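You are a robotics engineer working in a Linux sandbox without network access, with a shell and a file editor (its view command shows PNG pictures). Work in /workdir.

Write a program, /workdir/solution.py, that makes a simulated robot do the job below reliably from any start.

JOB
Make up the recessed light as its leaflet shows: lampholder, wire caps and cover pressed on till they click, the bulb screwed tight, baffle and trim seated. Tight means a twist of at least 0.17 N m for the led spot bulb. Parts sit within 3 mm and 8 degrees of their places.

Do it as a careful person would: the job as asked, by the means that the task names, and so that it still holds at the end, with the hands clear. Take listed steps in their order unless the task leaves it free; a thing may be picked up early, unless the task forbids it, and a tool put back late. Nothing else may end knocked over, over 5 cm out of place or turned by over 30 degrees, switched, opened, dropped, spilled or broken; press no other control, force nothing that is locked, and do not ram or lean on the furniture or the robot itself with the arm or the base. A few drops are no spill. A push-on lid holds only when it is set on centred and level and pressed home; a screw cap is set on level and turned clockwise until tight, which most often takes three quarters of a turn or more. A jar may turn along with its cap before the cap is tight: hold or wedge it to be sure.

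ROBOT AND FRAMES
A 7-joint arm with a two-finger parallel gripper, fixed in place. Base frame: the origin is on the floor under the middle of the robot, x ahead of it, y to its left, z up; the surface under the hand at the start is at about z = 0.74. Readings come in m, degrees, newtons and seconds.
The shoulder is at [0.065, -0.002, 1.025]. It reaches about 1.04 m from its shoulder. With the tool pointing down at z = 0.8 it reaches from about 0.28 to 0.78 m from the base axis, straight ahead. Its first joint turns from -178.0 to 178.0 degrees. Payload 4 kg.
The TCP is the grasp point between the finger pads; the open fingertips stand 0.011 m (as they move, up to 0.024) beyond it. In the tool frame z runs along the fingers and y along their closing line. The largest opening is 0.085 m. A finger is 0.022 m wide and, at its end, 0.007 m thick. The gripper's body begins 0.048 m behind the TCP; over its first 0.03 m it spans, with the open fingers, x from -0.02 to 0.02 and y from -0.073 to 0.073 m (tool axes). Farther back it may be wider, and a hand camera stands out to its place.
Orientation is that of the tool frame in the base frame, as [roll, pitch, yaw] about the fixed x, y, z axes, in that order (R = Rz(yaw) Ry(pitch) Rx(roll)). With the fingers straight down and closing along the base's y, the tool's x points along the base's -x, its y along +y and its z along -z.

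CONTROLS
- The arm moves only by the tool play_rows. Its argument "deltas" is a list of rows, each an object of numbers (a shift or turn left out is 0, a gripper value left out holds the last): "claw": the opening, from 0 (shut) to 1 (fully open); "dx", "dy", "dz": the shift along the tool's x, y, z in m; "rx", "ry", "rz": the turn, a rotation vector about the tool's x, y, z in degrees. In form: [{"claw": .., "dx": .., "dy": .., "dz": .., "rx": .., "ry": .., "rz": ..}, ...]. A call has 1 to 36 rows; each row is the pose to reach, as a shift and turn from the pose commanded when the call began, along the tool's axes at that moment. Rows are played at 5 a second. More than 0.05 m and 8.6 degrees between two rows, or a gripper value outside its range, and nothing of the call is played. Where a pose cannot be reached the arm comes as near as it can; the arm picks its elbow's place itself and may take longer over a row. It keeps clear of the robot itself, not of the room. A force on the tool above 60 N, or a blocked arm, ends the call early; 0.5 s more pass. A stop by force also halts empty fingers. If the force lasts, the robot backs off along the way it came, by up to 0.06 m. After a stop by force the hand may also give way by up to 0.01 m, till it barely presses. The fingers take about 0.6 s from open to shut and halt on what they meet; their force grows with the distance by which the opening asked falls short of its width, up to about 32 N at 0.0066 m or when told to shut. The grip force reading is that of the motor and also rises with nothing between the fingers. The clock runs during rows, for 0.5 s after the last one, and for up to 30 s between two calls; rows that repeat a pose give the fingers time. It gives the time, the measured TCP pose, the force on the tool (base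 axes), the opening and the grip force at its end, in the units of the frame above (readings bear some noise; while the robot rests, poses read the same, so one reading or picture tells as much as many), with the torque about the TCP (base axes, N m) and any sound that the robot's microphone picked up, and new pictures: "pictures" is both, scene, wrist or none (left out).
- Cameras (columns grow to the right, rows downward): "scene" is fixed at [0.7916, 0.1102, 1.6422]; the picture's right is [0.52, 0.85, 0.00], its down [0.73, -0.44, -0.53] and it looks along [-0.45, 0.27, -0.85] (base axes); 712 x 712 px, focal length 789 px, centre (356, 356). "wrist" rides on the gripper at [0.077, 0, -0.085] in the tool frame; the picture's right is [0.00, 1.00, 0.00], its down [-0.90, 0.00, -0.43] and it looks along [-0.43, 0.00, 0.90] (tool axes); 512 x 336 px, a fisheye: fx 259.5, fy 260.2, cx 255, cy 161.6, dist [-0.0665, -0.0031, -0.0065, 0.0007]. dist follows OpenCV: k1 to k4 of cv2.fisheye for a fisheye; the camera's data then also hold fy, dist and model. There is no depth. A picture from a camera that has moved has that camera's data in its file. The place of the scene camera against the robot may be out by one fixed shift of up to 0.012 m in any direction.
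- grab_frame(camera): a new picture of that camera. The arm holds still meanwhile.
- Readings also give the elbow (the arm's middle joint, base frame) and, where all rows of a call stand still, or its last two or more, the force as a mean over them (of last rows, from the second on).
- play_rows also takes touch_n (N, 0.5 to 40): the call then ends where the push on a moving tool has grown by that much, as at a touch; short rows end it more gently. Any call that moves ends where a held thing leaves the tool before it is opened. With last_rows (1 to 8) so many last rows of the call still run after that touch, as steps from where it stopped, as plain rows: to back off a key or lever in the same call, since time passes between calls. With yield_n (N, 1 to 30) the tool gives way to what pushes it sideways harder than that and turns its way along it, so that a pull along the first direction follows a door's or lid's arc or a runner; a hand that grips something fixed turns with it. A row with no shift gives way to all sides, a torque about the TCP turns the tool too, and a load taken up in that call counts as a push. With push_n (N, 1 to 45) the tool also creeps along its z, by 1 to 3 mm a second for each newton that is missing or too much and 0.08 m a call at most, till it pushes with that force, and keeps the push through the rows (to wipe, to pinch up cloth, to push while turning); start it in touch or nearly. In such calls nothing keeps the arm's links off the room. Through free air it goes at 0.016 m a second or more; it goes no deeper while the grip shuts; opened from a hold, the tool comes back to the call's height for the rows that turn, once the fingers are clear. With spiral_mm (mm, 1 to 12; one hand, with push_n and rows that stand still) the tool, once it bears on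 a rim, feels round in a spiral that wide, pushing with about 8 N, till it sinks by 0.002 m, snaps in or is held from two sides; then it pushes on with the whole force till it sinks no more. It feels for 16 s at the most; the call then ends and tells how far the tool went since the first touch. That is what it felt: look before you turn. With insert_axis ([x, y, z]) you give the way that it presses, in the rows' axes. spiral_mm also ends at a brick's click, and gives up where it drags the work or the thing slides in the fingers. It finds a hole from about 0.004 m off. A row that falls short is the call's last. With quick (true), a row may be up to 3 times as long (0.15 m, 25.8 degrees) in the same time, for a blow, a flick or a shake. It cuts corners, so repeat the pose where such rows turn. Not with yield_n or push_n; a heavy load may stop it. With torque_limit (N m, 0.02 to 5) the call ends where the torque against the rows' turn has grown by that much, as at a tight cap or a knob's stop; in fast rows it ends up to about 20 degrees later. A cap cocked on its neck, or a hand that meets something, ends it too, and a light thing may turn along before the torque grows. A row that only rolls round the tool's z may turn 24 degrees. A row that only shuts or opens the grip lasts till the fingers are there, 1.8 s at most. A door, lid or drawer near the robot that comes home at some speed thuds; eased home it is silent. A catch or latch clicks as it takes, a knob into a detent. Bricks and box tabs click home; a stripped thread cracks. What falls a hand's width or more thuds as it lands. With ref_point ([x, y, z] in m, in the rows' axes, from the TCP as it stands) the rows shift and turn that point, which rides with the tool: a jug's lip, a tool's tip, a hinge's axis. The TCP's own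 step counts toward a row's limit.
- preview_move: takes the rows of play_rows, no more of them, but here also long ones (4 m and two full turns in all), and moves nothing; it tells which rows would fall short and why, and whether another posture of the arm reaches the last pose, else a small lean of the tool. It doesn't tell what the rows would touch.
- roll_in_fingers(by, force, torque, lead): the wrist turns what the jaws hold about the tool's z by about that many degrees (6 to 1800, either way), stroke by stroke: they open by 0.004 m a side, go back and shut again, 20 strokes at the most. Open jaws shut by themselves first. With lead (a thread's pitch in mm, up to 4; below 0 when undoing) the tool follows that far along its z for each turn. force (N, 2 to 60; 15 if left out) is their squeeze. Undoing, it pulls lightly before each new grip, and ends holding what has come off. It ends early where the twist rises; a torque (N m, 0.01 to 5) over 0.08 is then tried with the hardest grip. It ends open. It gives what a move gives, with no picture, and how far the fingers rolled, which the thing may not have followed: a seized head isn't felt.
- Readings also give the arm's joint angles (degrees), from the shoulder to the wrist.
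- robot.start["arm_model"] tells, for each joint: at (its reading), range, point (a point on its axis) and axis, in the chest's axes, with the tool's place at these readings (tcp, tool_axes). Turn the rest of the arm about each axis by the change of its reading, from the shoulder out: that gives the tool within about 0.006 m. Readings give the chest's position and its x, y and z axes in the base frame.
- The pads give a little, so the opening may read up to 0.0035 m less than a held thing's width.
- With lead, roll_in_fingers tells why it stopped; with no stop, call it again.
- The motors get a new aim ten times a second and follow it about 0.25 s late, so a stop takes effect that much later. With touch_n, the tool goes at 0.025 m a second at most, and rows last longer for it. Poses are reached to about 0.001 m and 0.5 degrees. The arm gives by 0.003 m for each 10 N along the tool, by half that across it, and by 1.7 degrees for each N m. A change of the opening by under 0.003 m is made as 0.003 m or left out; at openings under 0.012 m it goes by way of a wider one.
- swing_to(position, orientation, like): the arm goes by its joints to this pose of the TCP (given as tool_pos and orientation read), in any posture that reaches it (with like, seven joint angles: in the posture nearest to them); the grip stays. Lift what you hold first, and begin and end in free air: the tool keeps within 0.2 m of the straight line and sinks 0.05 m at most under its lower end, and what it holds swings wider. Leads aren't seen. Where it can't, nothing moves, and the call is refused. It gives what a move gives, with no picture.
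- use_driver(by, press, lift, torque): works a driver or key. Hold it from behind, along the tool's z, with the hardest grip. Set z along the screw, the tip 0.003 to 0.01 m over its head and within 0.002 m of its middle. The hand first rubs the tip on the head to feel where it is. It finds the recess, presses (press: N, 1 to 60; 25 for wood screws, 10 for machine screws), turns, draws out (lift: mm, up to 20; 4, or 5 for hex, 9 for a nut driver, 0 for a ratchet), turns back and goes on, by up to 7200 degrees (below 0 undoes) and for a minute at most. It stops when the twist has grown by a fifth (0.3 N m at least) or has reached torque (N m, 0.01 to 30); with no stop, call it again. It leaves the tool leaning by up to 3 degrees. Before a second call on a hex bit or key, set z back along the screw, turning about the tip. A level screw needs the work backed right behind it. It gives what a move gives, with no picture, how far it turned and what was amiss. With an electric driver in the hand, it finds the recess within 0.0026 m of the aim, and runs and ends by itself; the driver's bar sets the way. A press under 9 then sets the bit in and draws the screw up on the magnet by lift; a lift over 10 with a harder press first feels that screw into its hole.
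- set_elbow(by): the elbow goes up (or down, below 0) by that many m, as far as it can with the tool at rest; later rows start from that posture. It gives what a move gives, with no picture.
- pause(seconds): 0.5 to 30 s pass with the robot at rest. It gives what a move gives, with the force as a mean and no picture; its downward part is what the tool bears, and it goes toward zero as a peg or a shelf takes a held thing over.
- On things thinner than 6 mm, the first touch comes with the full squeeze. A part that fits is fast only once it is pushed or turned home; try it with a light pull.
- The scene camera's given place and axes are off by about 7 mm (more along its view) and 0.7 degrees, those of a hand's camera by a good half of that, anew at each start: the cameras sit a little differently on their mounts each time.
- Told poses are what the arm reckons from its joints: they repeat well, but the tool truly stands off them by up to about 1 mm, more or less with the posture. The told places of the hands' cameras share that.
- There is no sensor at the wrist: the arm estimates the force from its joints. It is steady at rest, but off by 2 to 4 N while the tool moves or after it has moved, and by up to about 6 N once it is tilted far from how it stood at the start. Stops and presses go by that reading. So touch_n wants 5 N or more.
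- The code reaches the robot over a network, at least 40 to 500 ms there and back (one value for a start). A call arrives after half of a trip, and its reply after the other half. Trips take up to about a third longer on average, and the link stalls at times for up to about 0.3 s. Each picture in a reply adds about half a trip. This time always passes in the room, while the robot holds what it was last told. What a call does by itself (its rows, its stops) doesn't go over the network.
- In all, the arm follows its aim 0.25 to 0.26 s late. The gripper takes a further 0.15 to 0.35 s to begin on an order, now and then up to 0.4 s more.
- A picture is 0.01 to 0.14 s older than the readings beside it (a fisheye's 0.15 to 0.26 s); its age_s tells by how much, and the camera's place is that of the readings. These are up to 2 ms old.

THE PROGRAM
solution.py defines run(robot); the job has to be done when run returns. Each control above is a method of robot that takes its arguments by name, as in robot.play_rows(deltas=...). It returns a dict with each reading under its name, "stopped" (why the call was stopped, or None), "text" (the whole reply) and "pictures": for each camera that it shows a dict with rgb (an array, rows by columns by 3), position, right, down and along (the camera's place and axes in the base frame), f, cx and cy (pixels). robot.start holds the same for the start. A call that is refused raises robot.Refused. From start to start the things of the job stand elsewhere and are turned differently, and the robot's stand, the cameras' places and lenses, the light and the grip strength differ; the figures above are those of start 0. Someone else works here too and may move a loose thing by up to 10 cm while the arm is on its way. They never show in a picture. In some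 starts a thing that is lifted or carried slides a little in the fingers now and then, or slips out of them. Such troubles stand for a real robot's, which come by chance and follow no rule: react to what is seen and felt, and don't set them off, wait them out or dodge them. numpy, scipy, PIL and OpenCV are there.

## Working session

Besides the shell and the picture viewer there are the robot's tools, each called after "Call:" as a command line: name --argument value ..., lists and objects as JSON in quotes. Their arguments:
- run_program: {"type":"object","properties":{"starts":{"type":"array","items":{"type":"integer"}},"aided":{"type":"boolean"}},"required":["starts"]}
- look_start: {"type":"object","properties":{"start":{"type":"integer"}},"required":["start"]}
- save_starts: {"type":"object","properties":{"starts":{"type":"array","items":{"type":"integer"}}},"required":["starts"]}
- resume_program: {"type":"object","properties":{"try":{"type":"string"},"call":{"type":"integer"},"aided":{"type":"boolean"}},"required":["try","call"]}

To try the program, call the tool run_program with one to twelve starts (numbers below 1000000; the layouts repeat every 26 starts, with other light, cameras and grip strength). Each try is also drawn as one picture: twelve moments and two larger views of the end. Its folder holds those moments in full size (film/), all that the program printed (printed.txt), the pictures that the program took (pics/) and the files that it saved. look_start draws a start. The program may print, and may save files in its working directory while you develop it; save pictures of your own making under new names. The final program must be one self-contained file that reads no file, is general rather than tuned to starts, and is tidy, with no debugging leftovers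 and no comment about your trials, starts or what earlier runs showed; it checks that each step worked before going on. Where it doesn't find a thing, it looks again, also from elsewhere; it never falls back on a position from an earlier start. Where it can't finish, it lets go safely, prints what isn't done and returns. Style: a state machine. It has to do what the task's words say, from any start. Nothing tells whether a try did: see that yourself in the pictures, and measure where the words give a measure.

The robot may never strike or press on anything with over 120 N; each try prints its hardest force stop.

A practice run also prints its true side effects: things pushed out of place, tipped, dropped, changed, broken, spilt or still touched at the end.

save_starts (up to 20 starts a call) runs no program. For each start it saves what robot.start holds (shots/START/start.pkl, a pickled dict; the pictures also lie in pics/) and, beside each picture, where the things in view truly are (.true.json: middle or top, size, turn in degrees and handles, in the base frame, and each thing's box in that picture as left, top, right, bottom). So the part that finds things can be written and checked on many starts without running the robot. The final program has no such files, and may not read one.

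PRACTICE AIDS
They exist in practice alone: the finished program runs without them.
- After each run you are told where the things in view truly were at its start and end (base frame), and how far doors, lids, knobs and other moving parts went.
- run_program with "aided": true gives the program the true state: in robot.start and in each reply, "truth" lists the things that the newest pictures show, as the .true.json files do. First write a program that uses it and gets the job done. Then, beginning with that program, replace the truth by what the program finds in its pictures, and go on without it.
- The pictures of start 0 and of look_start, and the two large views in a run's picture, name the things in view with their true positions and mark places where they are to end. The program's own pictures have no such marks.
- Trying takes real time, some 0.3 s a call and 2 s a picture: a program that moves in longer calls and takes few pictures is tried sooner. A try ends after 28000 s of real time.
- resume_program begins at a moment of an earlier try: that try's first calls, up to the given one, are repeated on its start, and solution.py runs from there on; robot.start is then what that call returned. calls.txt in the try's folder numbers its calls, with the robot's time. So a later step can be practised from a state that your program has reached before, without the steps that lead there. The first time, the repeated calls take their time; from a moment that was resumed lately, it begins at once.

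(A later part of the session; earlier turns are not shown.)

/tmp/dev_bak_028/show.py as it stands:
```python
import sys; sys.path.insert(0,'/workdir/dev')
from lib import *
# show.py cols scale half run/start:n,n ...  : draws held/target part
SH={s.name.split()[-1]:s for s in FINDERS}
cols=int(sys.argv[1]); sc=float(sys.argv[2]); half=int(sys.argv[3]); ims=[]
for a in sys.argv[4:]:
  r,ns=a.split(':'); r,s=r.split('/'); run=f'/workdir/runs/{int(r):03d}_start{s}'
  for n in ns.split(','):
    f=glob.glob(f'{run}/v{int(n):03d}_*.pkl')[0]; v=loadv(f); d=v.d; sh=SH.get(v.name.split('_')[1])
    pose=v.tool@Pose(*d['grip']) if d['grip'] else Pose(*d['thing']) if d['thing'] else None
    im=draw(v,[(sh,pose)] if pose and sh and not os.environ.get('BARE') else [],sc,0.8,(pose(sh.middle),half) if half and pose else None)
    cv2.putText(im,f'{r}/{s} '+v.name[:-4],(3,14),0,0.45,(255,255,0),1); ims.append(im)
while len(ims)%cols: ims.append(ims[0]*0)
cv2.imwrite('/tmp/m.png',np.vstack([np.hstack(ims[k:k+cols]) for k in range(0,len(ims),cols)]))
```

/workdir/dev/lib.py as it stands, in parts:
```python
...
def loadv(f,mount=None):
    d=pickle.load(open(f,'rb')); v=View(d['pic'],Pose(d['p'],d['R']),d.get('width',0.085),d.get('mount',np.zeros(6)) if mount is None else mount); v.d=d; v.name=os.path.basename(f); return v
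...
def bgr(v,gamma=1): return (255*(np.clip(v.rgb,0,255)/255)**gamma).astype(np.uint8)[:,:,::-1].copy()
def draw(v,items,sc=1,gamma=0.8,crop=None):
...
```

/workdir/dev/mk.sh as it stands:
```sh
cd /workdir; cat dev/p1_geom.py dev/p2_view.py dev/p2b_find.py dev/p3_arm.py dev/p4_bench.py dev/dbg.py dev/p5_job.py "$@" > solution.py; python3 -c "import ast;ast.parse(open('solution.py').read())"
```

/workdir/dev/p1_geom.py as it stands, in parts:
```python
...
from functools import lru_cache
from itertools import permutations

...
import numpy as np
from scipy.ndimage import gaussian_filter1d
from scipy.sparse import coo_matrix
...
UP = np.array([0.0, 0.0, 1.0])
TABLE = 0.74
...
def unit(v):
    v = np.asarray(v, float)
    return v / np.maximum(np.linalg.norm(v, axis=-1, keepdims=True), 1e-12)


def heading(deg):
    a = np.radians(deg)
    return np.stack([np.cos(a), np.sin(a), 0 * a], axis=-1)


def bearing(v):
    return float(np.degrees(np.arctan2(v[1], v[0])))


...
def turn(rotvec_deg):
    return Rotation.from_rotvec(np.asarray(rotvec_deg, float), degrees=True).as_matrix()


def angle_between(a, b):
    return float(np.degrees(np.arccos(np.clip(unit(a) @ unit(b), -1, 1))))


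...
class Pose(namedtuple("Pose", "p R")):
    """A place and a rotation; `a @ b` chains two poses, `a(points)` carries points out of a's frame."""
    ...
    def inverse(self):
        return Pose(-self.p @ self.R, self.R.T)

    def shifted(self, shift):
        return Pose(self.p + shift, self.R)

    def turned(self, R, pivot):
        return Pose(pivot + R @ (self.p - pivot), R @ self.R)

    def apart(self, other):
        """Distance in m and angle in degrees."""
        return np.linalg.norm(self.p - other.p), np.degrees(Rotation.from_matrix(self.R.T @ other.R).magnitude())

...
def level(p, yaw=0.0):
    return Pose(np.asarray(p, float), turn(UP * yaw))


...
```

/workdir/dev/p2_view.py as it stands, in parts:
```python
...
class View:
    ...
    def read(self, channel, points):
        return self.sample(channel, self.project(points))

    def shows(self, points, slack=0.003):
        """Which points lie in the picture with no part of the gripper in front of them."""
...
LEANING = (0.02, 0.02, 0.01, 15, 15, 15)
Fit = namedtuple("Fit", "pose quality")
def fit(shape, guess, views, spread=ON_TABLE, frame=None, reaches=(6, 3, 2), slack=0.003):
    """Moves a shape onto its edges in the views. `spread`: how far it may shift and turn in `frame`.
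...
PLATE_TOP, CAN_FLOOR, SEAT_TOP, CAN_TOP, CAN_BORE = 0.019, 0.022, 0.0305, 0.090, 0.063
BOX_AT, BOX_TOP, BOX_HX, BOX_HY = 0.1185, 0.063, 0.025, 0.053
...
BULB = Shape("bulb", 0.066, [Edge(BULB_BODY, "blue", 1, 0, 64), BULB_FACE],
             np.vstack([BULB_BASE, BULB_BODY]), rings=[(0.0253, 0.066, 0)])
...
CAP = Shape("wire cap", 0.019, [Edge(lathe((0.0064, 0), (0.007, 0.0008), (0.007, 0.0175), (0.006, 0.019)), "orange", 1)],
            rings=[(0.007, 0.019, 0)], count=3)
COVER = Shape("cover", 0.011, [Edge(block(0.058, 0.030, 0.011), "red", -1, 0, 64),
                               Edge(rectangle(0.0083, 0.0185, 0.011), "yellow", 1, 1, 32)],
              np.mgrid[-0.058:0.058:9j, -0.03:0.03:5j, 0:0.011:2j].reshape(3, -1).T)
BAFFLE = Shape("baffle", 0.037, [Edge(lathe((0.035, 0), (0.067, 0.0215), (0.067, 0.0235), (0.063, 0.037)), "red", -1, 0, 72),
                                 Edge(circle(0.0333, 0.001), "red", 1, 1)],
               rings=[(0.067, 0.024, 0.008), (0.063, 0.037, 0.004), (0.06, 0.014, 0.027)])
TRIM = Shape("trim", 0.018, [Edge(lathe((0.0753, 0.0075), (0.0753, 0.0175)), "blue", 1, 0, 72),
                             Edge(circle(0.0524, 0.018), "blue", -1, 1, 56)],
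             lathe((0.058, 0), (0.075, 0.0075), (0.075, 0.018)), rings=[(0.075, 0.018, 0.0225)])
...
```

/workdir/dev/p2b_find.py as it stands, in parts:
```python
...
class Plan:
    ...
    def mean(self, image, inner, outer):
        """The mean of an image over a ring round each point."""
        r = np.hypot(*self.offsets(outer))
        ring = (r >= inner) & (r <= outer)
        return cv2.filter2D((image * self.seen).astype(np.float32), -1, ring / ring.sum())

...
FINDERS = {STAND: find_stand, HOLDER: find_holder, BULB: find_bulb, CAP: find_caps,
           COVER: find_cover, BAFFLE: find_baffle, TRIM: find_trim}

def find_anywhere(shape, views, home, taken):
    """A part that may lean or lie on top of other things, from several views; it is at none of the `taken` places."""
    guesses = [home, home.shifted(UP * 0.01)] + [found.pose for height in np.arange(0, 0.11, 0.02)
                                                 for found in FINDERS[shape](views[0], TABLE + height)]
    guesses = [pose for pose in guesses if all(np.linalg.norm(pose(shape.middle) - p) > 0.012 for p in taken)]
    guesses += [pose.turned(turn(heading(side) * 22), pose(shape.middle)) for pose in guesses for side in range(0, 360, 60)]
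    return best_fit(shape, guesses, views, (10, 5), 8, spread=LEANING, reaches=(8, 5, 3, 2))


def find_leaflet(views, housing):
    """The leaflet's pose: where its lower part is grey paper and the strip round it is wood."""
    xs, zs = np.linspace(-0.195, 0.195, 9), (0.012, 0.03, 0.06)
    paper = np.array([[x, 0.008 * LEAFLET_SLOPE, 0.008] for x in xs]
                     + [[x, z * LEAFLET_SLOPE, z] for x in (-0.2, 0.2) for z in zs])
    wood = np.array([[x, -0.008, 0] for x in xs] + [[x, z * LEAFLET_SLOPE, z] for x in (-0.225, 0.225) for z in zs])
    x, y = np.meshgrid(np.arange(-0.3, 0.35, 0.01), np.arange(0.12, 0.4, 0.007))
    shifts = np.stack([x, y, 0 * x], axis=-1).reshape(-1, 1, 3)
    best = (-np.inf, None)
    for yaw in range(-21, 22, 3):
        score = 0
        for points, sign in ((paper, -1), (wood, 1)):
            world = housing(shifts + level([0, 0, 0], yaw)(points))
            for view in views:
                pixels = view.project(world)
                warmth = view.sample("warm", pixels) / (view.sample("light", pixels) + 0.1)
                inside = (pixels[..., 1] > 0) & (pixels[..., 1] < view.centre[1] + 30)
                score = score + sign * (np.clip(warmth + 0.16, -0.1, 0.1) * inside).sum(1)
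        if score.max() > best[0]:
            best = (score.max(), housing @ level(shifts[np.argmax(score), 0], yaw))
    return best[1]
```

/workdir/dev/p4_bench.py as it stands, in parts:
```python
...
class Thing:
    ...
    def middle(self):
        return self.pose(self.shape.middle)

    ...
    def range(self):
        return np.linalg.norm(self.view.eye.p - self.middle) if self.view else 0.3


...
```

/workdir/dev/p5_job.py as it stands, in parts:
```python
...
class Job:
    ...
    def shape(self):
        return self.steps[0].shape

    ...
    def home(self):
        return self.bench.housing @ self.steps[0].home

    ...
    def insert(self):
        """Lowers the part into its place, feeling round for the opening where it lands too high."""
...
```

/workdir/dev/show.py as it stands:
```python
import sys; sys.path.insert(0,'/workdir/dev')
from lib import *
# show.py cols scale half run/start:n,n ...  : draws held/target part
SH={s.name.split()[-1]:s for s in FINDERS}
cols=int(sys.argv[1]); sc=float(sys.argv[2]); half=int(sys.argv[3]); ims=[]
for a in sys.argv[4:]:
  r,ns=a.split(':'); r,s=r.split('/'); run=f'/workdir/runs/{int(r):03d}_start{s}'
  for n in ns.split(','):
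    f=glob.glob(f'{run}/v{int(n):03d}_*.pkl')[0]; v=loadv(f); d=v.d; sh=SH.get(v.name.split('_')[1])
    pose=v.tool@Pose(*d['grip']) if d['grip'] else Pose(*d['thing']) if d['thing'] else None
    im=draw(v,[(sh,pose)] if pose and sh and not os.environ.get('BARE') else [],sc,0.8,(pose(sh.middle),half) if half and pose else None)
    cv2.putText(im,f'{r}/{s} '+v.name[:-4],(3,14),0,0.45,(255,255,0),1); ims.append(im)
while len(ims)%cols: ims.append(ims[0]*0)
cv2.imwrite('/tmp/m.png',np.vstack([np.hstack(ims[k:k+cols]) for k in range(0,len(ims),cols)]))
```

View /tmp/m.png

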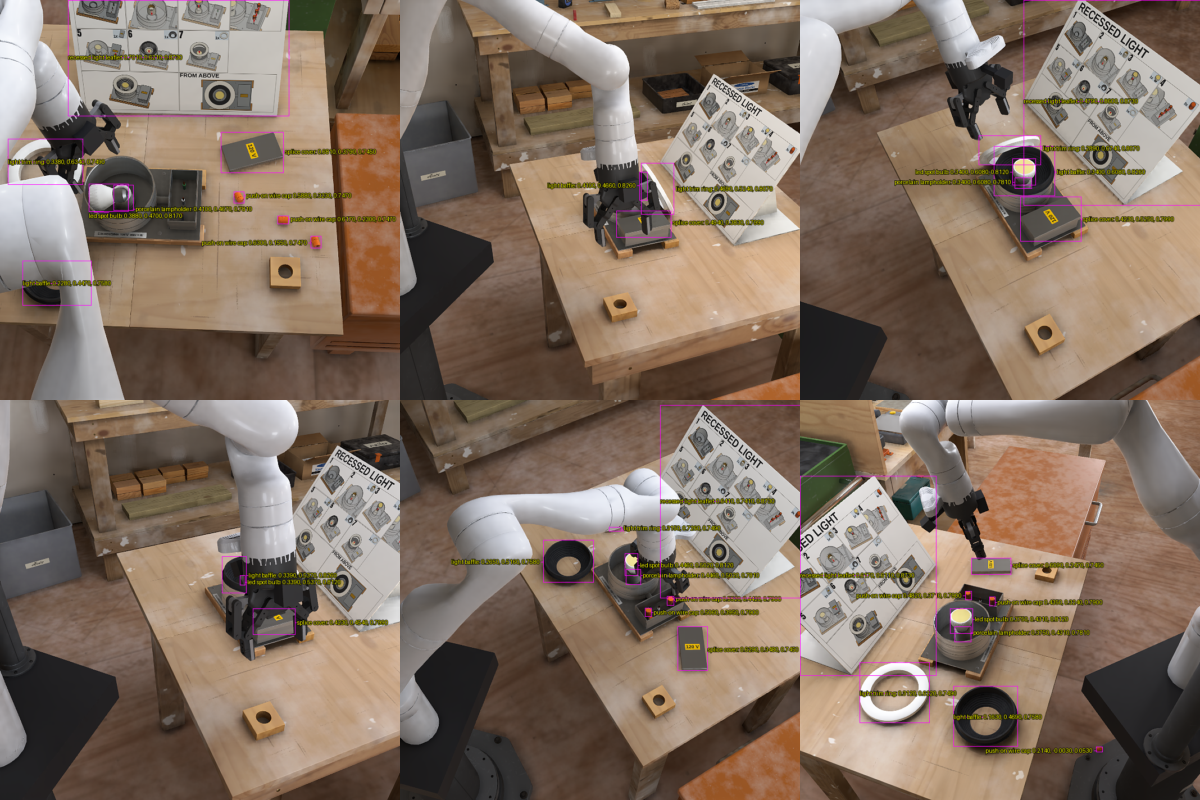

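```bash
cd /workdir && for s in 12 21 8 10 25; do ls runs/035_start$s/*examine* | sed 's/.*\/v//; s/_examine.pkl//' | tr '\n' ' '; echo; done; python3 - <<'E'
import sys; sys.path.insert(0,'/workdir/dev')
from lib import *
def ex(s,part): return sorted(glob.glob(f'/workdir/runs/035_start{s}/v*_{part}_examine.pkl'))
rows=[ex(22,'bulb')[3:6],ex(12,'trim')[:3],ex(21,'trim')[:3],ex(8,'trim')[:3]]
ims=[np.hstack([cv2.resize(bgr(loadv(f),0.8),None,fx=0.8,fy=0.8) for f in r]) for r in rows]
cv2.imwrite('/tmp/m.png',np.vstack(ims))
E
```

```text
012_lampholder 013_lampholder 014_lampholder 024_bulb 025_bulb 026_bulb 046_cap 047_cap 048_cap 093_cover 094_cover 095_cover 099_cover 100_cover 101_cover 110_baffle 111_baffle 112_baffle 121_trim 122_trim 123_trim 135_trim 136_trim 137_trim 138_trim 139_trim 140_trim 141_trim 142_trim 143_trim 155_trim 156_trim 157_trim 158_trim 159_trim 160_trim 161_trim 162_trim 163_trim 175_trim 176_trim 177_trim 178_trim 179_trim 180_trim 181_trim 182_trim 183_trim 195_trim 196_trim 197_trim 198_trim 199_trim 200_trim 201_trim 202_trim 203_trim 
012_lampholder 013_lampholder 014_lampholder 024_bulb 025_bulb 026_bulb 038_bulb 039_bulb 040_bulb 044_bulb 045_bulb 046_bulb 070_cap 071_cap 072_cap 093_cap 094_cap 095_cap 115_cover 116_cover 117_cover 126_baffle 127_baffle 128_baffle 137_trim 138_trim 139_trim 151_trim 152_trim 153_trim 154_trim 155_trim 156_trim 157_trim 158_trim 159_trim 171_trim 172_trim 173_trim 174_trim 175_trim 176_trim 177_trim 178_trim 179_trim 191_trim 192_trim 193_trim 194_trim 195_trim 196_trim 197_trim 198_trim 199_trim 
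012_lampholder 013_lampholder 014_lampholder 023_bulb 024_bulb 025_bulb 100_cover 101_cover 102_cover 113_baffle 114_baffle 115_baffle 125_trim 126_trim 127_trim 139_trim 140_trim 141_trim 142_trim 143_trim 144_trim 145_trim 146_trim 147_trim 159_trim 160_trim 161_trim 162_trim 163_trim 164_trim 165_trim 166_trim 167_trim 179_trim 180_trim 181_trim 182_trim 183_trim 184_trim 185_trim 186_trim 187_trim 199_trim 200_trim 201_trim 202_trim 203_trim 204_trim 205_trim 206_trim 207_trim 
012_lampholder 013_lampholder 014_lampholder 029_bulb 030_bulb 031_bulb 056_cap 057_cap 058_cap 100_cap 101_cap 102_cap 116_cap 117_cap 118_cap 132_cap 133_cap 134_cap 
012_lampholder 013_lampholder 014_lampholder 023_bulb 024_bulb 025_bulb 061_cap 062_cap 063_cap 100_cap 101_cap 102_cap 117_cap 118_cap 119_cap 133_cap 134_cap 135_cap 149_cap 150_cap 151_cap 
```

View /tmp/m.png

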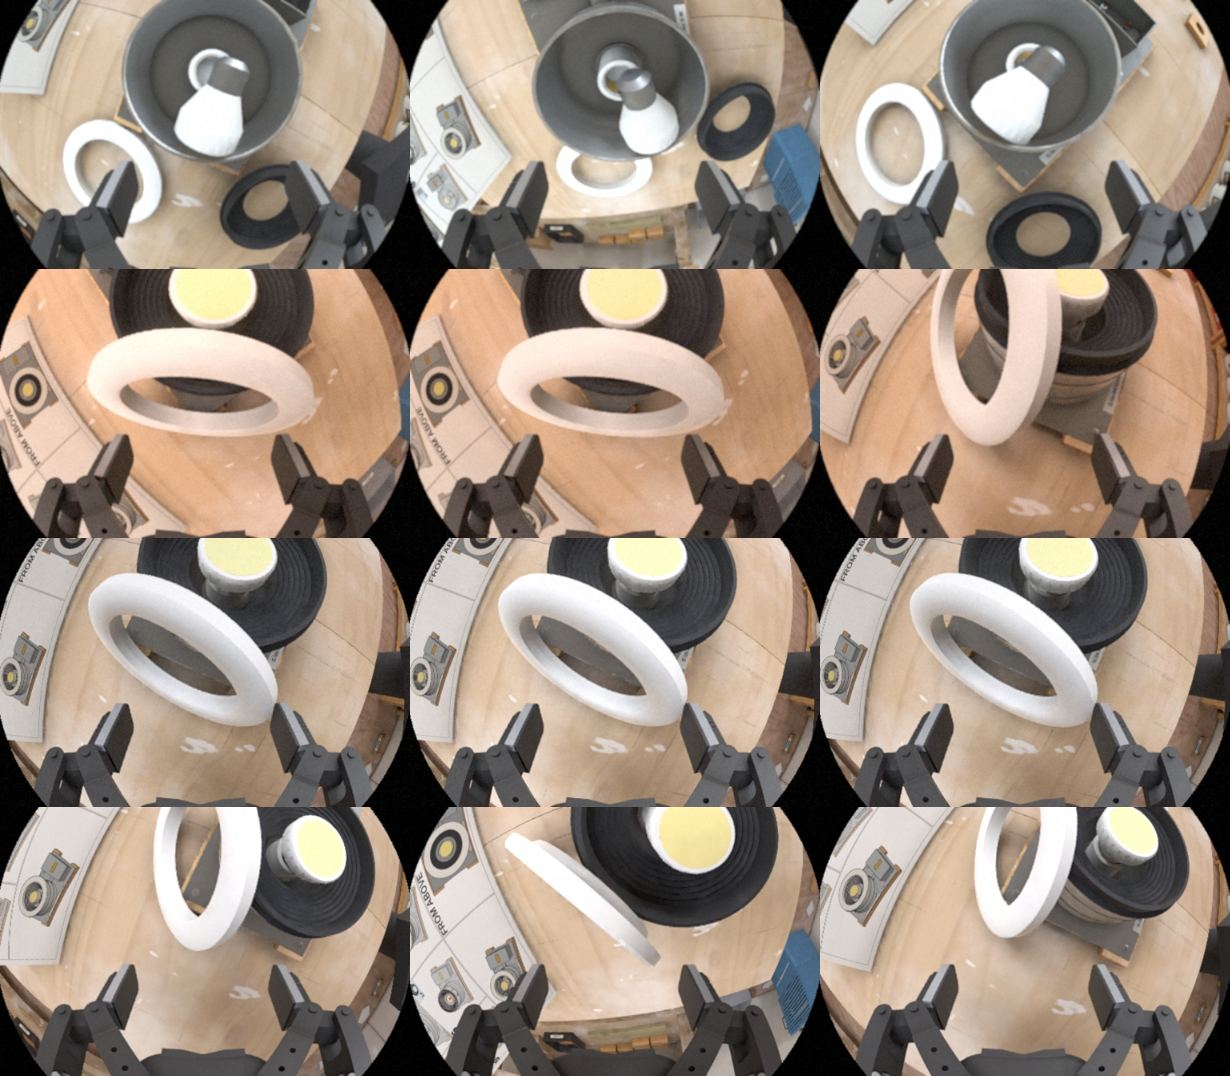

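```bash
cd /workdir && python3 - <<'E'
p='dev/p2b_find.py'; s=open(p).read()
old=s[s.index("def find_anywhere("):s.index("def find_leaflet(")]
new='''def tinted(shape, view, points):
    """Which points show the colour of a white or orange part."""
    if shape is CAP:
        return view.read("orange", points) > 0.4 * view.read("red", points)
    return (view.read("blue", points) > 0.95) & (view.read("warm", points) < -0.12)


def blob_guesses(shape, views, spot):
    """A small part, turned every way, at the places round a spot where several views show its colour."""
    step = shape.radius / 4
    span, heights = np.arange(-0.14, 0.14, step), np.arange(TABLE, TABLE + 0.13, step)
    cells = np.stack(np.meshgrid(spot[0] + span, spot[1] + span, heights), axis=-1)
    votes = np.mean([tinted(shape, view, cells.reshape(-1, len(heights), 3)) for view in views], axis=0)
    score, core = gaussian_filter((votes ** 3).reshape(cells.shape[:3]), 2.0, mode="constant"), shape.edges[0].points.mean(0)
    turns = [turn(heading(side) * tilt) for tilt in range(30, 180, 30) for side in range(0, 360, 30)]
    for _ in range(shape.count + 1):
        centre = cells.reshape(-1, 3)[np.argmax(score)]
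        yield from (Pose(centre - R @ core, R) for R in turns if score.max() > 0.3)
        score[np.linalg.norm(cells - centre, axis=-1) < 2.2 * shape.radius] = 0


def leaning_guesses(shape, housing):
    """A ring that stands on its edge and leans on the can."""
    for side in range(0, 360, 12):
        R = turn(heading(side + 90) * 64)
        yield Pose(housing.p + 0.083 * heading(side) + 0.9 * shape.radius * UP - R @ shape.middle, R)


def find_anywhere(shape, views, spot, home, housing, taken):
    """A part that may lean or lie on top of other things, from several views; it is at none of the `taken` places."""
    guesses = [home, home.shifted(UP * 0.01)] + [found.pose for height in np.arange(0, 0.11, 0.02)
                                                 for found in FINDERS[shape](views[0], TABLE + height)]
    guesses += [pose.turned(turn(heading(side) * 22), pose(shape.middle)) for pose in guesses for side in range(0, 360, 60)]
    guesses += blob_guesses(shape, views, spot) if shape.radius < 0.05 else leaning_guesses(shape, housing)
    outer = shape.edges[0].points
    inner = 0.85 * outer + 0.15 * outer.mean(0)

    def rated(guess, reaches):
        pose, quality = fit(shape, guess, views, LEANING, reaches=reaches)
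        if shape not in (COVER, BAFFLE):
            quality *= min(1.0, 1.5 * np.mean([tinted(shape, view, pose(inner)) for view in views]))
        free = all(np.linalg.norm(pose(shape.middle) - p) > 0.012 for p in taken)
        return Fit(pose, quality * free * (pose(shape.hull)[:, 2].min() > TABLE - 0.006))

    tried = sorted((rated(guess, (10, 5)) for guess in guesses), key=lambda found: -found.quality)
    return max((rated(found.pose, (8, 5, 3, 2)) for found in tried[:12]), key=lambda found: found.quality)


'''
s=s.replace(old,new); open(p,'w').write(s)
p='dev/p1_geom.py'; s=open(p).read()
s=s.replace("import gaussian_filter1d","import gaussian_filter, gaussian_filter1d"); open(p,'w').write(s)
E
cat > dev/ev9.py <<'E'
import sys; sys.path.insert(0,'/workdir/dev')
from lib import *
SH={s.name.split()[-1]:s for s in FINDERS}
KEY = {'lampholder': 'lampholder', 'bulb': 'bulb', 'cap': 'cap', 'cover': 'cover', 'baffle': 'baffle', 'trim': 'ring'}
HOME={'lampholder':level([0,0,CAN_FLOOR]),'bulb':level([0,0,.049]),'cap':level([BOX_AT,0,.0405]),'cover':level([BOX_AT,0,.0535],90),'baffle':level([0,0,.0675]),'trim':level([0,0,.097])}
only=os.environ.get('PART','')
for run in sorted(sum((glob.glob(f'/workdir/runs/{p}') for p in sys.argv[1:]),[])):
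    fs=sorted(glob.glob(run+'/v*_examine.pkl')); seen={}
    for k in range(0,len(fs)-2,3):
        name=fs[k].split('_')[-2]; sh=SH[name]
        if only and name not in only: continue
        seen[name]=seen.get(name,0)+1
        if seen[name]>int(os.environ.get('N',3)): continue
        vs=[loadv(f) for f in fs[k:k+3]]; d=vs[0].d; H=Pose(*d['H'])
        A=sum(np.eye(3)-np.outer(v.eye.R[:,2],v.eye.R[:,2]) for v in vs)
        v=vs[0]; ray=v.eye.R@[0,-0.2,1]; spot=v.eye.p+ray*(TABLE+0.03-v.eye.p[2])/ray[2]
        taken=[Pose(p,R)(sh.middle) for n,p,R,fx in d['things'] if n==sh.name]
        t0=time.time(); f=find_anywhere(sh,vs,spot,H@HOME[name],H,taken); dt=time.time()-t0
        T=[t for v in vs for t in v.d['truth'] or [] if KEY[name] in t['name'] and all(np.linalg.norm(p-t['centre'])>0.012 for p in taken)]
        s='no truth'
        if T:
            t=min(T,key=lambda t:np.linalg.norm(f.pose(sh.middle)-t['centre']))
            s='true %s tilt %d err %s'%(H.inverse()(t['centre']).round(3),t['tilt'],((t['centre']-f.pose(sh.middle))*1000).round(0))
        print(run[14:],vs[0].name[:-12],'q %.2f tilt %.0f %.1fs'%(f.quality,angle_between(f.pose.axis,UP),dt),s,flush=True)
E
(python3 dev/ev9.py '035_start2*' > /tmp/a.txt &  python3 dev/ev9.py '035_start[138]*' '033*' > /tmp/b.txt; wait); cat /tmp/a.txt /tmp/b.txt
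```

```text
035_start2 v012_lampholder q 0.92 tilt 93 3.1s true [ 0.143 -0.228  0.019] tilt 92 err [-1.  3. -0.]
035_start2 v034_bulb q 0.38 tilt 177 2.8s true [0.201 0.052 0.02 ] tilt 74 err [-11.  20. -28.]
035_start2 v057_cap q 0.99 tilt 96 2.9s true [ 0.126 -0.127  0.007] tilt 90 err [-1. -0.  0.]
035_start2 v069_cap q 0.96 tilt 3 3.7s true [ 0.182 -0.054  0.009] tilt 0 err [-1. -0.  1.]
035_start2 v123_cover q 0.39 tilt 8 1.5s no truth
035_start2 v140_cover q 0.92 tilt 178 1.0s true [0.308 0.026 0.005] tilt 180 err [ 1. -0.  1.]
035_start2 v151_cover q 0.90 tilt 1 2.0s true [0.248 0.047 0.005] tilt 0 err [ 0.  1. -1.]
035_start2 v169_baffle q 0.99 tilt 0 1.2s true [-0.056 -0.172  0.018] tilt 0 err [ 1.  1. -0.]
035_start2 v180_trim q 0.67 tilt 1 0.9s true [-0.     0.001  0.106] tilt 0 err [0. 1. 0.]
035_start21 v012_lampholder q 0.99 tilt 180 3.1s true [ 0.116 -0.116  0.019] tilt 0 err [-1.  1. -1.]
035_start21 v024_bulb q 0.40 tilt 114 3.5s true [0.028 0.019 0.089] tilt 29 err [ -21. -131.  -19.]
035_start21 v038_bulb q 0.62 tilt 157 2.6s true [0.028 0.019 0.089] tilt 29 err [ -3.   5. -36.]
035_start21 v044_bulb q 0.92 tilt 74 3.6s true [0.021 0.157 0.02 ] tilt 74 err [0. 1. 1.]
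035_start21 v070_cap q 0.96 tilt 179 4.1s true [ 0.205 -0.016  0.009] tilt 0 err [-0.  1.  1.]
035_start21 v093_cap q 1.00 tilt 0 3.8s true [0.209 0.056 0.009] tilt 0 err [-1.  1. -0.]
035_start21 v115_cover q 0.93 tilt 2 1.9s true [0.292 0.122 0.005] tilt 0 err [-1.  1.  0.]
035_start21 v126_baffle q 0.83 tilt 16 1.3s true [-0.13  -0.055  0.028] tilt 15 err [-1.  1.  1.]
035_start21 v137_trim q 0.62 tilt 64 0.9s true [-0.084  0.011  0.067] tilt 64 err [-1.  1.  0.]
035_start21 v151_trim q 0.69 tilt 64 0.8s true [-0.084  0.011  0.067] tilt 64 err [ 0. -1.  2.]
035_start21 v154_trim q 0.30 tilt 57 0.8s true [-0.084  0.011  0.067] tilt 64 err [-7.  3. -7.]
035_start22 v013_lampholder q 0.80 tilt 1 3.0s true [0.186 0.076 0.019] tilt 0 err [-0.  0.  2.]
035_start22 v024_bulb q 0.81 tilt 98 3.2s true [-0.018 -0.014  0.077] tilt 98 err [ 0. -0. -1.]
035_start22 v040_bulb q 0.84 tilt 99 3.4s true [-0.018 -0.014  0.077] tilt 98 err [-0.  1. -1.]
035_start22 v058_bulb q 0.89 tilt 99 3.4s true [-0.018 -0.014  0.077] tilt 98 err [-0.  0.  1.]
035_start25 v012_lampholder q 0.96 tilt 3 3.2s true [ 0.1   -0.208  0.019] tilt 0 err [0. 2. 2.]
035_start25 v023_bulb q 0.83 tilt 174 3.1s true [-0.01  -0.173  0.033] tilt 180 err [-2. -1.  2.]
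035_start25 v061_cap q 0.17 tilt 34 2.6s true [ 0.194 -0.421 -0.687] tilt 88 err [-236. -269. -739.]
035_start25 v100_cap q 0.99 tilt 3 3.8s true [0.181 0.008 0.009] tilt 0 err [-1. -1.  0.]
035_start25 v117_cap q 0.68 tilt 169 3.8s true [ 0.194 -0.421 -0.687] tilt 88 err [-279. -371. -730.]
033_start21 v037_cap q 1.00 tilt 92 4.3s true [ 0.268 -0.011  0.007] tilt 88 err [-0.  1.  1.]
033_start21 v094_baffle q 0.59 tilt 16 1.4s true [-0.001  0.     0.086] tilt 0 err [-3.  4.  0.]
033_start21 v110_baffle q 0.56 tilt 1 1.4s true [-0.001  0.     0.086] tilt 0 err [-1.  2.  0.]
033_start21 v115_baffle q 0.59 tilt 16 1.5s true [-0.001  0.     0.086] tilt 0 err [-3.  4.  1.]
033_start24 v036_cap q 1.00 tilt 93 3.1s true [ 0.057 -0.166  0.007] tilt 88 err [0. 0. 1.]
033_start27 v070_cap q 0.92 tilt 176 4.4s true [ 0.117 -0.001  0.049] tilt 0 err [-1.  0. -1.]
033_start39 v067_cap q 1.00 tilt 84 2.6s true [ 0.093 -0.117  0.007] tilt 88 err [1. 1. 0.]
033_start39 v099_baffle q 0.51 tilt 4 1.4s true [0.    0.001 0.086] tilt 0 err [ 0.  1. -1.]
033_start39 v115_baffle q 0.51 tilt 14 1.4s true [0.    0.001 0.086] tilt 0 err [-3.  1. -2.]
033_start39 v131_baffle q 0.47 tilt 1 1.4s true [0.    0.001 0.086] tilt 0 err [ 0. -0.  1.]
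035_start10 v012_lampholder q 0.98 tilt 153 3.3s true [ 0.005 -0.004  0.047] tilt 27 err [ 0. -1. -2.]
035_start10 v029_bulb q 0.44 tilt 127 2.3s true [0.214 0.178 0.02 ] tilt 74 err [  9. -80. -22.]
035_start10 v056_cap q 0.62 tilt 4 3.1s true [ 0.135 -0.032  0.031] tilt 0 err [ 0. -0. -2.]
035_start10 v100_cap q 0.66 tilt 35 1.7s true [ 0.135 -0.032  0.031] tilt 0 err [ 12. -14. -32.]
035_start10 v116_cap q 0.70 tilt 35 1.5s true [ 0.135 -0.032  0.031] tilt 0 err [ 13. -14. -32.]
035_start12 v012_lampholder q 0.78 tilt 1 3.8s true [0.012 0.012 0.048] tilt 0 err [ 0. -0.  1.]
035_start12 v024_bulb q 0.66 tilt 0 1.9s true [-0.    -0.001  0.082] tilt 0 err [-1. -0. -1.]
035_start12 v046_cap q 1.00 tilt 2 3.9s true [ 0.179 -0.009  0.009] tilt 0 err [-1. -0.  0.]
035_start12 v093_cover q 0.83 tilt 20 2.2s true [0.204 0.046 0.015] tilt 19 err [-0. -1.  1.]
035_start12 v099_cover q 0.91 tilt 2 2.1s true [0.203 0.032 0.005] tilt 0 err [-0. -1. -0.]
035_start12 v110_baffle q 0.84 tilt 0 1.4s true [-0.146 -0.006  0.018] tilt 0 err [0. 1. 1.]
035_start12 v121_trim q 0.20 tilt 58 0.8s true [-0.055  0.048  0.08 ] tilt 56 err [ 8. -7.  8.]
035_start12 v135_trim q 0.20 tilt 64 0.8s true [-0.055  0.048  0.08 ] tilt 56 err [-11. -10.  13.]
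035_start12 v138_trim q 0.53 tilt 65 0.8s true [0.001 0.081 0.067] tilt 64 err [-0. -3.  1.]
035_start39 v013_lampholder q 0.91 tilt 1 3.3s true [-0.106 -0.02   0.019] tilt 0 err [-1.  1.  0.]
035_start39 v024_bulb q 0.70 tilt 7 3.6s true [-0.     0.001  0.082] tilt 0 err [-1. -2. -2.]
035_start39 v041_bulb q 0.91 tilt 2 3.5s true [-0.     0.001  0.082] tilt 0 err [ 1. -1.  1.]
035_start39 v051_cap q 1.00 tilt 74 1.9s true [-0.1   -0.14   0.009] tilt 180 err [ 2. -0. -0.]
035_start39 v112_cap q 1.00 tilt 3 4.1s true [ 0.191 -0.052  0.009] tilt 0 err [-0. -0.  0.]
035_start39 v123_cover q 0.69 tilt 179 1.6s no truth
035_start39 v140_baffle q 0.95 tilt 1 1.3s true [-0.169 -0.097  0.018] tilt 0 err [1. 2. 0.]
035_start39 v152_trim q 0.70 tilt 1 0.9s true [-0.176  0.018  0.009] tilt 0 err [0. 1. 3.]
035_start8 v012_lampholder q 0.99 tilt 179 3.0s true [0.157 0.12  0.019] tilt 0 err [ 0. -0. -2.]
035_start8 v023_bulb q 0.44 tilt 95 2.2s true [ 0.02  -0.137  0.02 ] tilt 74 err [  51. -177. -108.]
035_start8 v100_cover q 0.64 tilt 5 2.5s true [ 0.118 -0.008  0.063] tilt 5 err [ 1. -0. -1.]
035_start8 v113_baffle q 0.51 tilt 5 1.4s true [-0.004  0.001  0.091] tilt 5 err [ 1. -1. -0.]
035_start8 v125_trim q 0.22 tilt 65 0.8s true [-0.043  0.08   0.065] tilt 60 err [-14.  19.  -2.]
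035_start8 v139_trim q 0.58 tilt 65 0.8s true [-0.043  0.08   0.065] tilt 60 err [-2.  5.  2.]
035_start8 v142_trim q 0.32 tilt 60 0.8s true [-0.043  0.08   0.065] tilt 60 err [13.  2. -5.]
```

```bash
cd /workdir && python3 - <<'E'
p='dev/p2b_find.py'; s=open(p).read()
old=s[s.index("def leaning_guesses("):s.index("def find_anywhere(")]
new='''def leaning_guesses(shape, housing):
    """A ring that stands on its edge, on the table or the housing's plate, and leans on the can."""
    for out, height, tilt in ((0.083, 0.067, 64), (0.092, 0.065, 60), (0.073, 0.08, 56)):
        for side, twist in product(range(0, 360, 10), (-14, 0, 14)):
            R = turn(heading(side + twist + 90) * tilt)
            yield Pose(housing.p + out * heading(side) + height * UP - R @ shape.middle, R)


'''
s=s.replace(old,new)
s=s.replace('''    guesses += blob_guesses(shape, views, spot) if shape.radius < 0.05 else leaning_guesses(shape, housing)
''','''    if shape is not COVER:
        guesses += leaning_guesses(shape, housing) if shape in (BAFFLE, TRIM) else blob_guesses(shape, views, spot)
''')
open(p,'w').write(s)
p='dev/p1_geom.py'; s=open(p).read()
s=s.replace("import permutations","import permutations, product"); open(p,'w').write(s)
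E
PART="trim baffle" python3 dev/ev9.py '035_start12' '035_start8' '035_start21' 033_start39; BARE=1 python3 dev/show.py 3 0.8 0 35/21:38,39,40 35/10:56,57,58 35/10:100,101,102
```

```text
033_start39 v099_baffle q 0.51 tilt 4 4.7s true [0.    0.001 0.086] tilt 0 err [ 0.  1. -1.]
033_start39 v115_baffle q 0.51 tilt 14 4.7s true [0.    0.001 0.086] tilt 0 err [-3.  1. -2.]
033_start39 v131_baffle q 0.47 tilt 1 4.5s true [0.    0.001 0.086] tilt 0 err [ 0. -0.  1.]
035_start12 v110_baffle q 0.84 tilt 0 4.0s true [-0.146 -0.006  0.018] tilt 0 err [0. 1. 1.]
035_start12 v121_trim q 0.55 tilt 55 3.4s true [-0.055  0.048  0.08 ] tilt 56 err [-1.  0. -0.]
035_start12 v135_trim q 0.27 tilt 55 3.3s true [-0.055  0.048  0.08 ] tilt 56 err [-4.  1. -4.]
035_start12 v138_trim q 0.53 tilt 64 3.7s true [0.001 0.081 0.067] tilt 64 err [-2. -4.  1.]
035_start21 v126_baffle q 0.83 tilt 16 4.3s true [-0.13  -0.055  0.028] tilt 15 err [-1.  1.  1.]
035_start21 v137_trim q 0.61 tilt 64 3.6s true [-0.084  0.011  0.067] tilt 64 err [-0.  1.  1.]
035_start21 v151_trim q 0.70 tilt 64 3.4s true [-0.084  0.011  0.067] tilt 64 err [ 0. -1.  2.]
035_start21 v154_trim q 0.36 tilt 59 3.8s true [-0.084  0.011  0.067] tilt 64 err [ 1. -1. -2.]
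035_start8 v113_baffle q 0.51 tilt 5 4.6s true [-0.004  0.001  0.091] tilt 5 err [ 1. -1. -0.]
035_start8 v125_trim q 0.61 tilt 61 3.4s true [-0.043  0.08   0.065] tilt 60 err [ 0. -0. -1.]
035_start8 v139_trim q 0.70 tilt 60 3.6s true [-0.043  0.08   0.065] tilt 60 err [-0. -3.  0.]
035_start8 v142_trim q 0.37 tilt 60 3.7s true [-0.043  0.08   0.065] tilt 60 err [ 2. -0. -2.]
```

View /tmp/m.png

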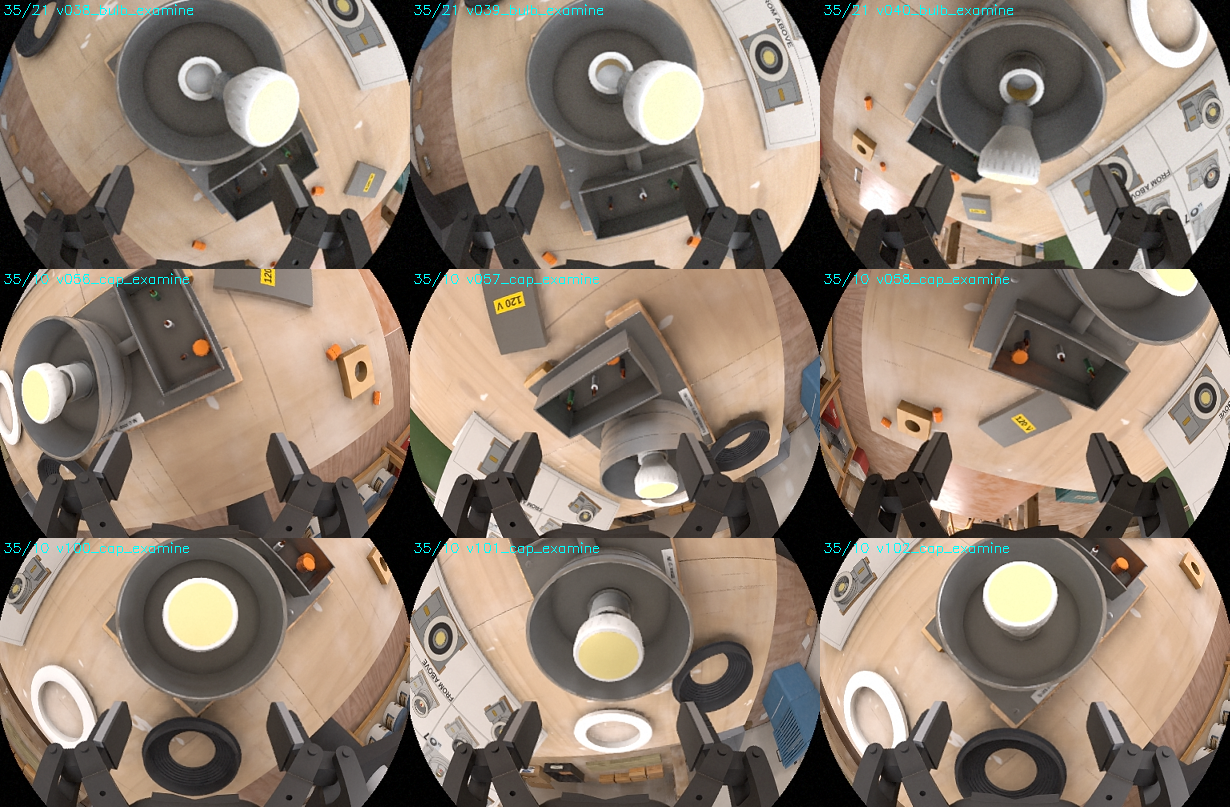

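```bash
cd /workdir && python3 - <<'E'
p='dev/p2b_find.py'; s=open(p).read()
s=s.replace('''    return (view.read("blue", points) > 0.95) & (view.read("warm", points) < -0.12)
''','''    face = (view.read("yellow", points) > 0.2) & (view.read("light", points) > 1.05) & (shape is BULB)
    return face | ((view.read("blue", points) > 0.95) & (view.read("warm", points) < -0.12))
''')
s=s.replace('''        free = all(np.linalg.norm(pose(shape.middle) - p) > 0.012 for p in taken)
        return Fit(pose, quality * free * (pose(shape.hull)[:, 2].min() > TABLE - 0.006))
''','''        middle = pose(shape.middle)
        rays = [unit(view.eye.p - middle) for view in views if view.shows(middle[None])[0]]
        if len(rays) < 2 or pose(shape.hull)[:, 2].min() < TABLE - 0.006:
            return Fit(pose, 0.0)
        return Fit(pose, quality * all(np.linalg.norm(np.cross(p - middle, rays), axis=1).max() > 0.012 for p in taken))
''')
open(p,'w').write(s)
E
(PART="bulb cap" python3 dev/ev9.py '035_start2*' > /tmp/a.txt & PART="bulb cap" N=6 python3 dev/ev9.py '035_start[138]*' 028_start40 > /tmp/b.txt; wait); cat /tmp/a.txt /tmp/b.txt
```

```text
035_start2 v034_bulb q 0.28 tilt 79 2.9s true [0.201 0.052 0.02 ] tilt 74 err [ 201. -280.    2.]
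035_start2 v057_cap q 0.99 tilt 96 3.0s true [ 0.126 -0.127  0.007] tilt 90 err [-1. -0.  0.]
035_start2 v069_cap q 0.96 tilt 3 3.9s true [ 0.182 -0.054  0.009] tilt 0 err [-1. -0.  1.]
035_start21 v024_bulb q 0.40 tilt 114 3.5s true [0.028 0.019 0.089] tilt 29 err [ -21. -131.  -19.]
035_start21 v038_bulb q 0.62 tilt 157 2.7s true [0.028 0.019 0.089] tilt 29 err [ -3.   5. -36.]
035_start21 v044_bulb q 0.92 tilt 74 3.6s true [0.021 0.157 0.02 ] tilt 74 err [0. 1. 1.]
035_start21 v070_cap q 0.96 tilt 179 4.2s true [ 0.205 -0.016  0.009] tilt 0 err [-0.  1.  1.]
035_start21 v093_cap q 1.00 tilt 0 4.2s true [0.209 0.056 0.009] tilt 0 err [-1.  1. -0.]
035_start22 v024_bulb q 0.81 tilt 98 3.6s true [-0.018 -0.014  0.077] tilt 98 err [ 0. -0. -1.]
035_start22 v040_bulb q 0.84 tilt 99 3.8s true [-0.018 -0.014  0.077] tilt 98 err [-0.  1. -1.]
035_start22 v058_bulb q 0.89 tilt 99 4.1s true [-0.018 -0.014  0.077] tilt 98 err [-0.  0.  1.]
035_start25 v023_bulb q 0.83 tilt 174 3.5s true [-0.01  -0.173  0.033] tilt 180 err [-2. -1.  2.]
035_start25 v061_cap q 0.17 tilt 34 3.1s true [ 0.194 -0.421 -0.687] tilt 88 err [-236. -269. -739.]
035_start25 v100_cap q 0.99 tilt 3 4.4s true [0.181 0.008 0.009] tilt 0 err [-1. -1.  0.]
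035_start25 v117_cap q 0.12 tilt 87 4.4s true [ 0.194 -0.421 -0.687] tilt 88 err [-205. -345. -778.]
028_start40 v018_bulb q 0.91 tilt 15 3.3s true [-0.02  -0.034  0.056] tilt 15 err [-0. -1. -1.]
028_start40 v032_bulb q 0.52 tilt 24 3.5s true [-0.02  -0.034  0.056] tilt 15 err [-106. -150.  -34.]
028_start40 v035_bulb q 0.38 tilt 94 3.7s true [-0.02  -0.034  0.056] tilt 15 err [-255.  -81.   34.]
028_start40 v038_bulb q 0.26 tilt 88 3.2s true [-0.02  -0.034  0.056] tilt 15 err [ 115. -151.   35.]
028_start40 v041_bulb q 0.44 tilt 59 3.4s true [-0.02  -0.034  0.056] tilt 15 err [ -71. -208.   32.]
028_start40 v057_bulb q 0.47 tilt 56 3.6s true [-0.02  -0.034  0.056] tilt 15 err [-229.  -68.   27.]
035_start10 v029_bulb q 0.40 tilt 71 2.4s true [0.214 0.178 0.02 ] tilt 74 err [ 104. -162.   -2.]
035_start10 v056_cap q 0.62 tilt 4 3.4s true [ 0.135 -0.032  0.031] tilt 0 err [ 0. -0. -2.]
035_start10 v100_cap q 0.28 tilt 59 1.6s true [ 0.135 -0.032  0.031] tilt 0 err [ 23. -27. -64.]
035_start10 v116_cap q 0.25 tilt 88 1.5s true [ 0.135 -0.032  0.031] tilt 0 err [ 23. -27. -66.]
035_start10 v132_cap q 0.13 tilt 95 3.7s true [ 0.135 -0.032  0.031] tilt 0 err [-23. -62. -45.]
035_start12 v024_bulb q 0.84 tilt 0 2.8s true [-0.    -0.001  0.082] tilt 0 err [-1. -0. -1.]
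035_start12 v046_cap q 1.00 tilt 2 4.4s true [ 0.179 -0.009  0.009] tilt 0 err [-1. -0.  0.]
035_start39 v024_bulb q 0.70 tilt 7 4.2s true [-0.     0.001  0.082] tilt 0 err [-1. -2. -2.]
035_start39 v041_bulb q 0.91 tilt 2 4.3s true [-0.     0.001  0.082] tilt 0 err [ 1. -1.  1.]
035_start39 v051_cap q 1.00 tilt 74 2.1s true [-0.1   -0.14   0.009] tilt 180 err [ 2. -0. -0.]
035_start39 v112_cap q 1.00 tilt 3 5.1s true [ 0.191 -0.052  0.009] tilt 0 err [-0. -0.  0.]
035_start8 v023_bulb q 0.33 tilt 74 2.7s true [ 0.02  -0.137  0.02 ] tilt 74 err [  49. -239.  -12.]
```

```bash
cd /workdir && cat > /tmp/d.py <<'E'
import sys; sys.path.insert(0,'/workdir/dev')
from lib import *
vs=[loadv(f) for n in (38,39,40) for f in glob.glob(f'/workdir/runs/035_start21/v{n:03d}_*')]
t=[t for t in vs[0].d['truth'] if 'bulb' in t['name']][0]; print(t); H=Pose(*vs[0].d['H'])
c=np.array(t['centre']); az=bearing(c-H.p); R=turn(heading(az+90)*29); P=Pose(c-R@BULB.middle,R)
f=fit(BULB,P,vs,LEANING,reaches=(8,5,3,2)); print(f.quality, f.pose.apart(P))
outer=BULB.edges[0].points; inner=0.85*outer+0.15*outer.mean(0)
print([tinted(BULB,v,P(inner)).mean() for v in vs], P(outer.mean(0)))
g=list(blob_guesses(BULB,vs,H.p)); print({tuple(x(outer.mean(0)).round(3)) for x in g})
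cv2.imwrite('/tmp/m.png',np.hstack([draw(v,[(BULB,f.pose)],2,0.8,(c,170)) for v in vs]))
E
python3 /tmp/d.py
```

```text
{'name': 'led spot bulb', 'centre': [0.374, 0.601, 0.829], 'size': [0.05, 0.05, 0.066], 'yaw': -30.0, 'tilt': 29, 'foot_top_z': [0.786, 0.872]}
0.9765625 (np.float64(0.002255888514078418), np.float64(8.036761855376222))
[np.float64(0.859375), np.float64(0.9322916666666666), np.float64(0.6041666666666666)] [0.3821 0.5996 0.8439]
{(np.float64(0.397), np.float64(0.6), np.float64(0.841))}
```

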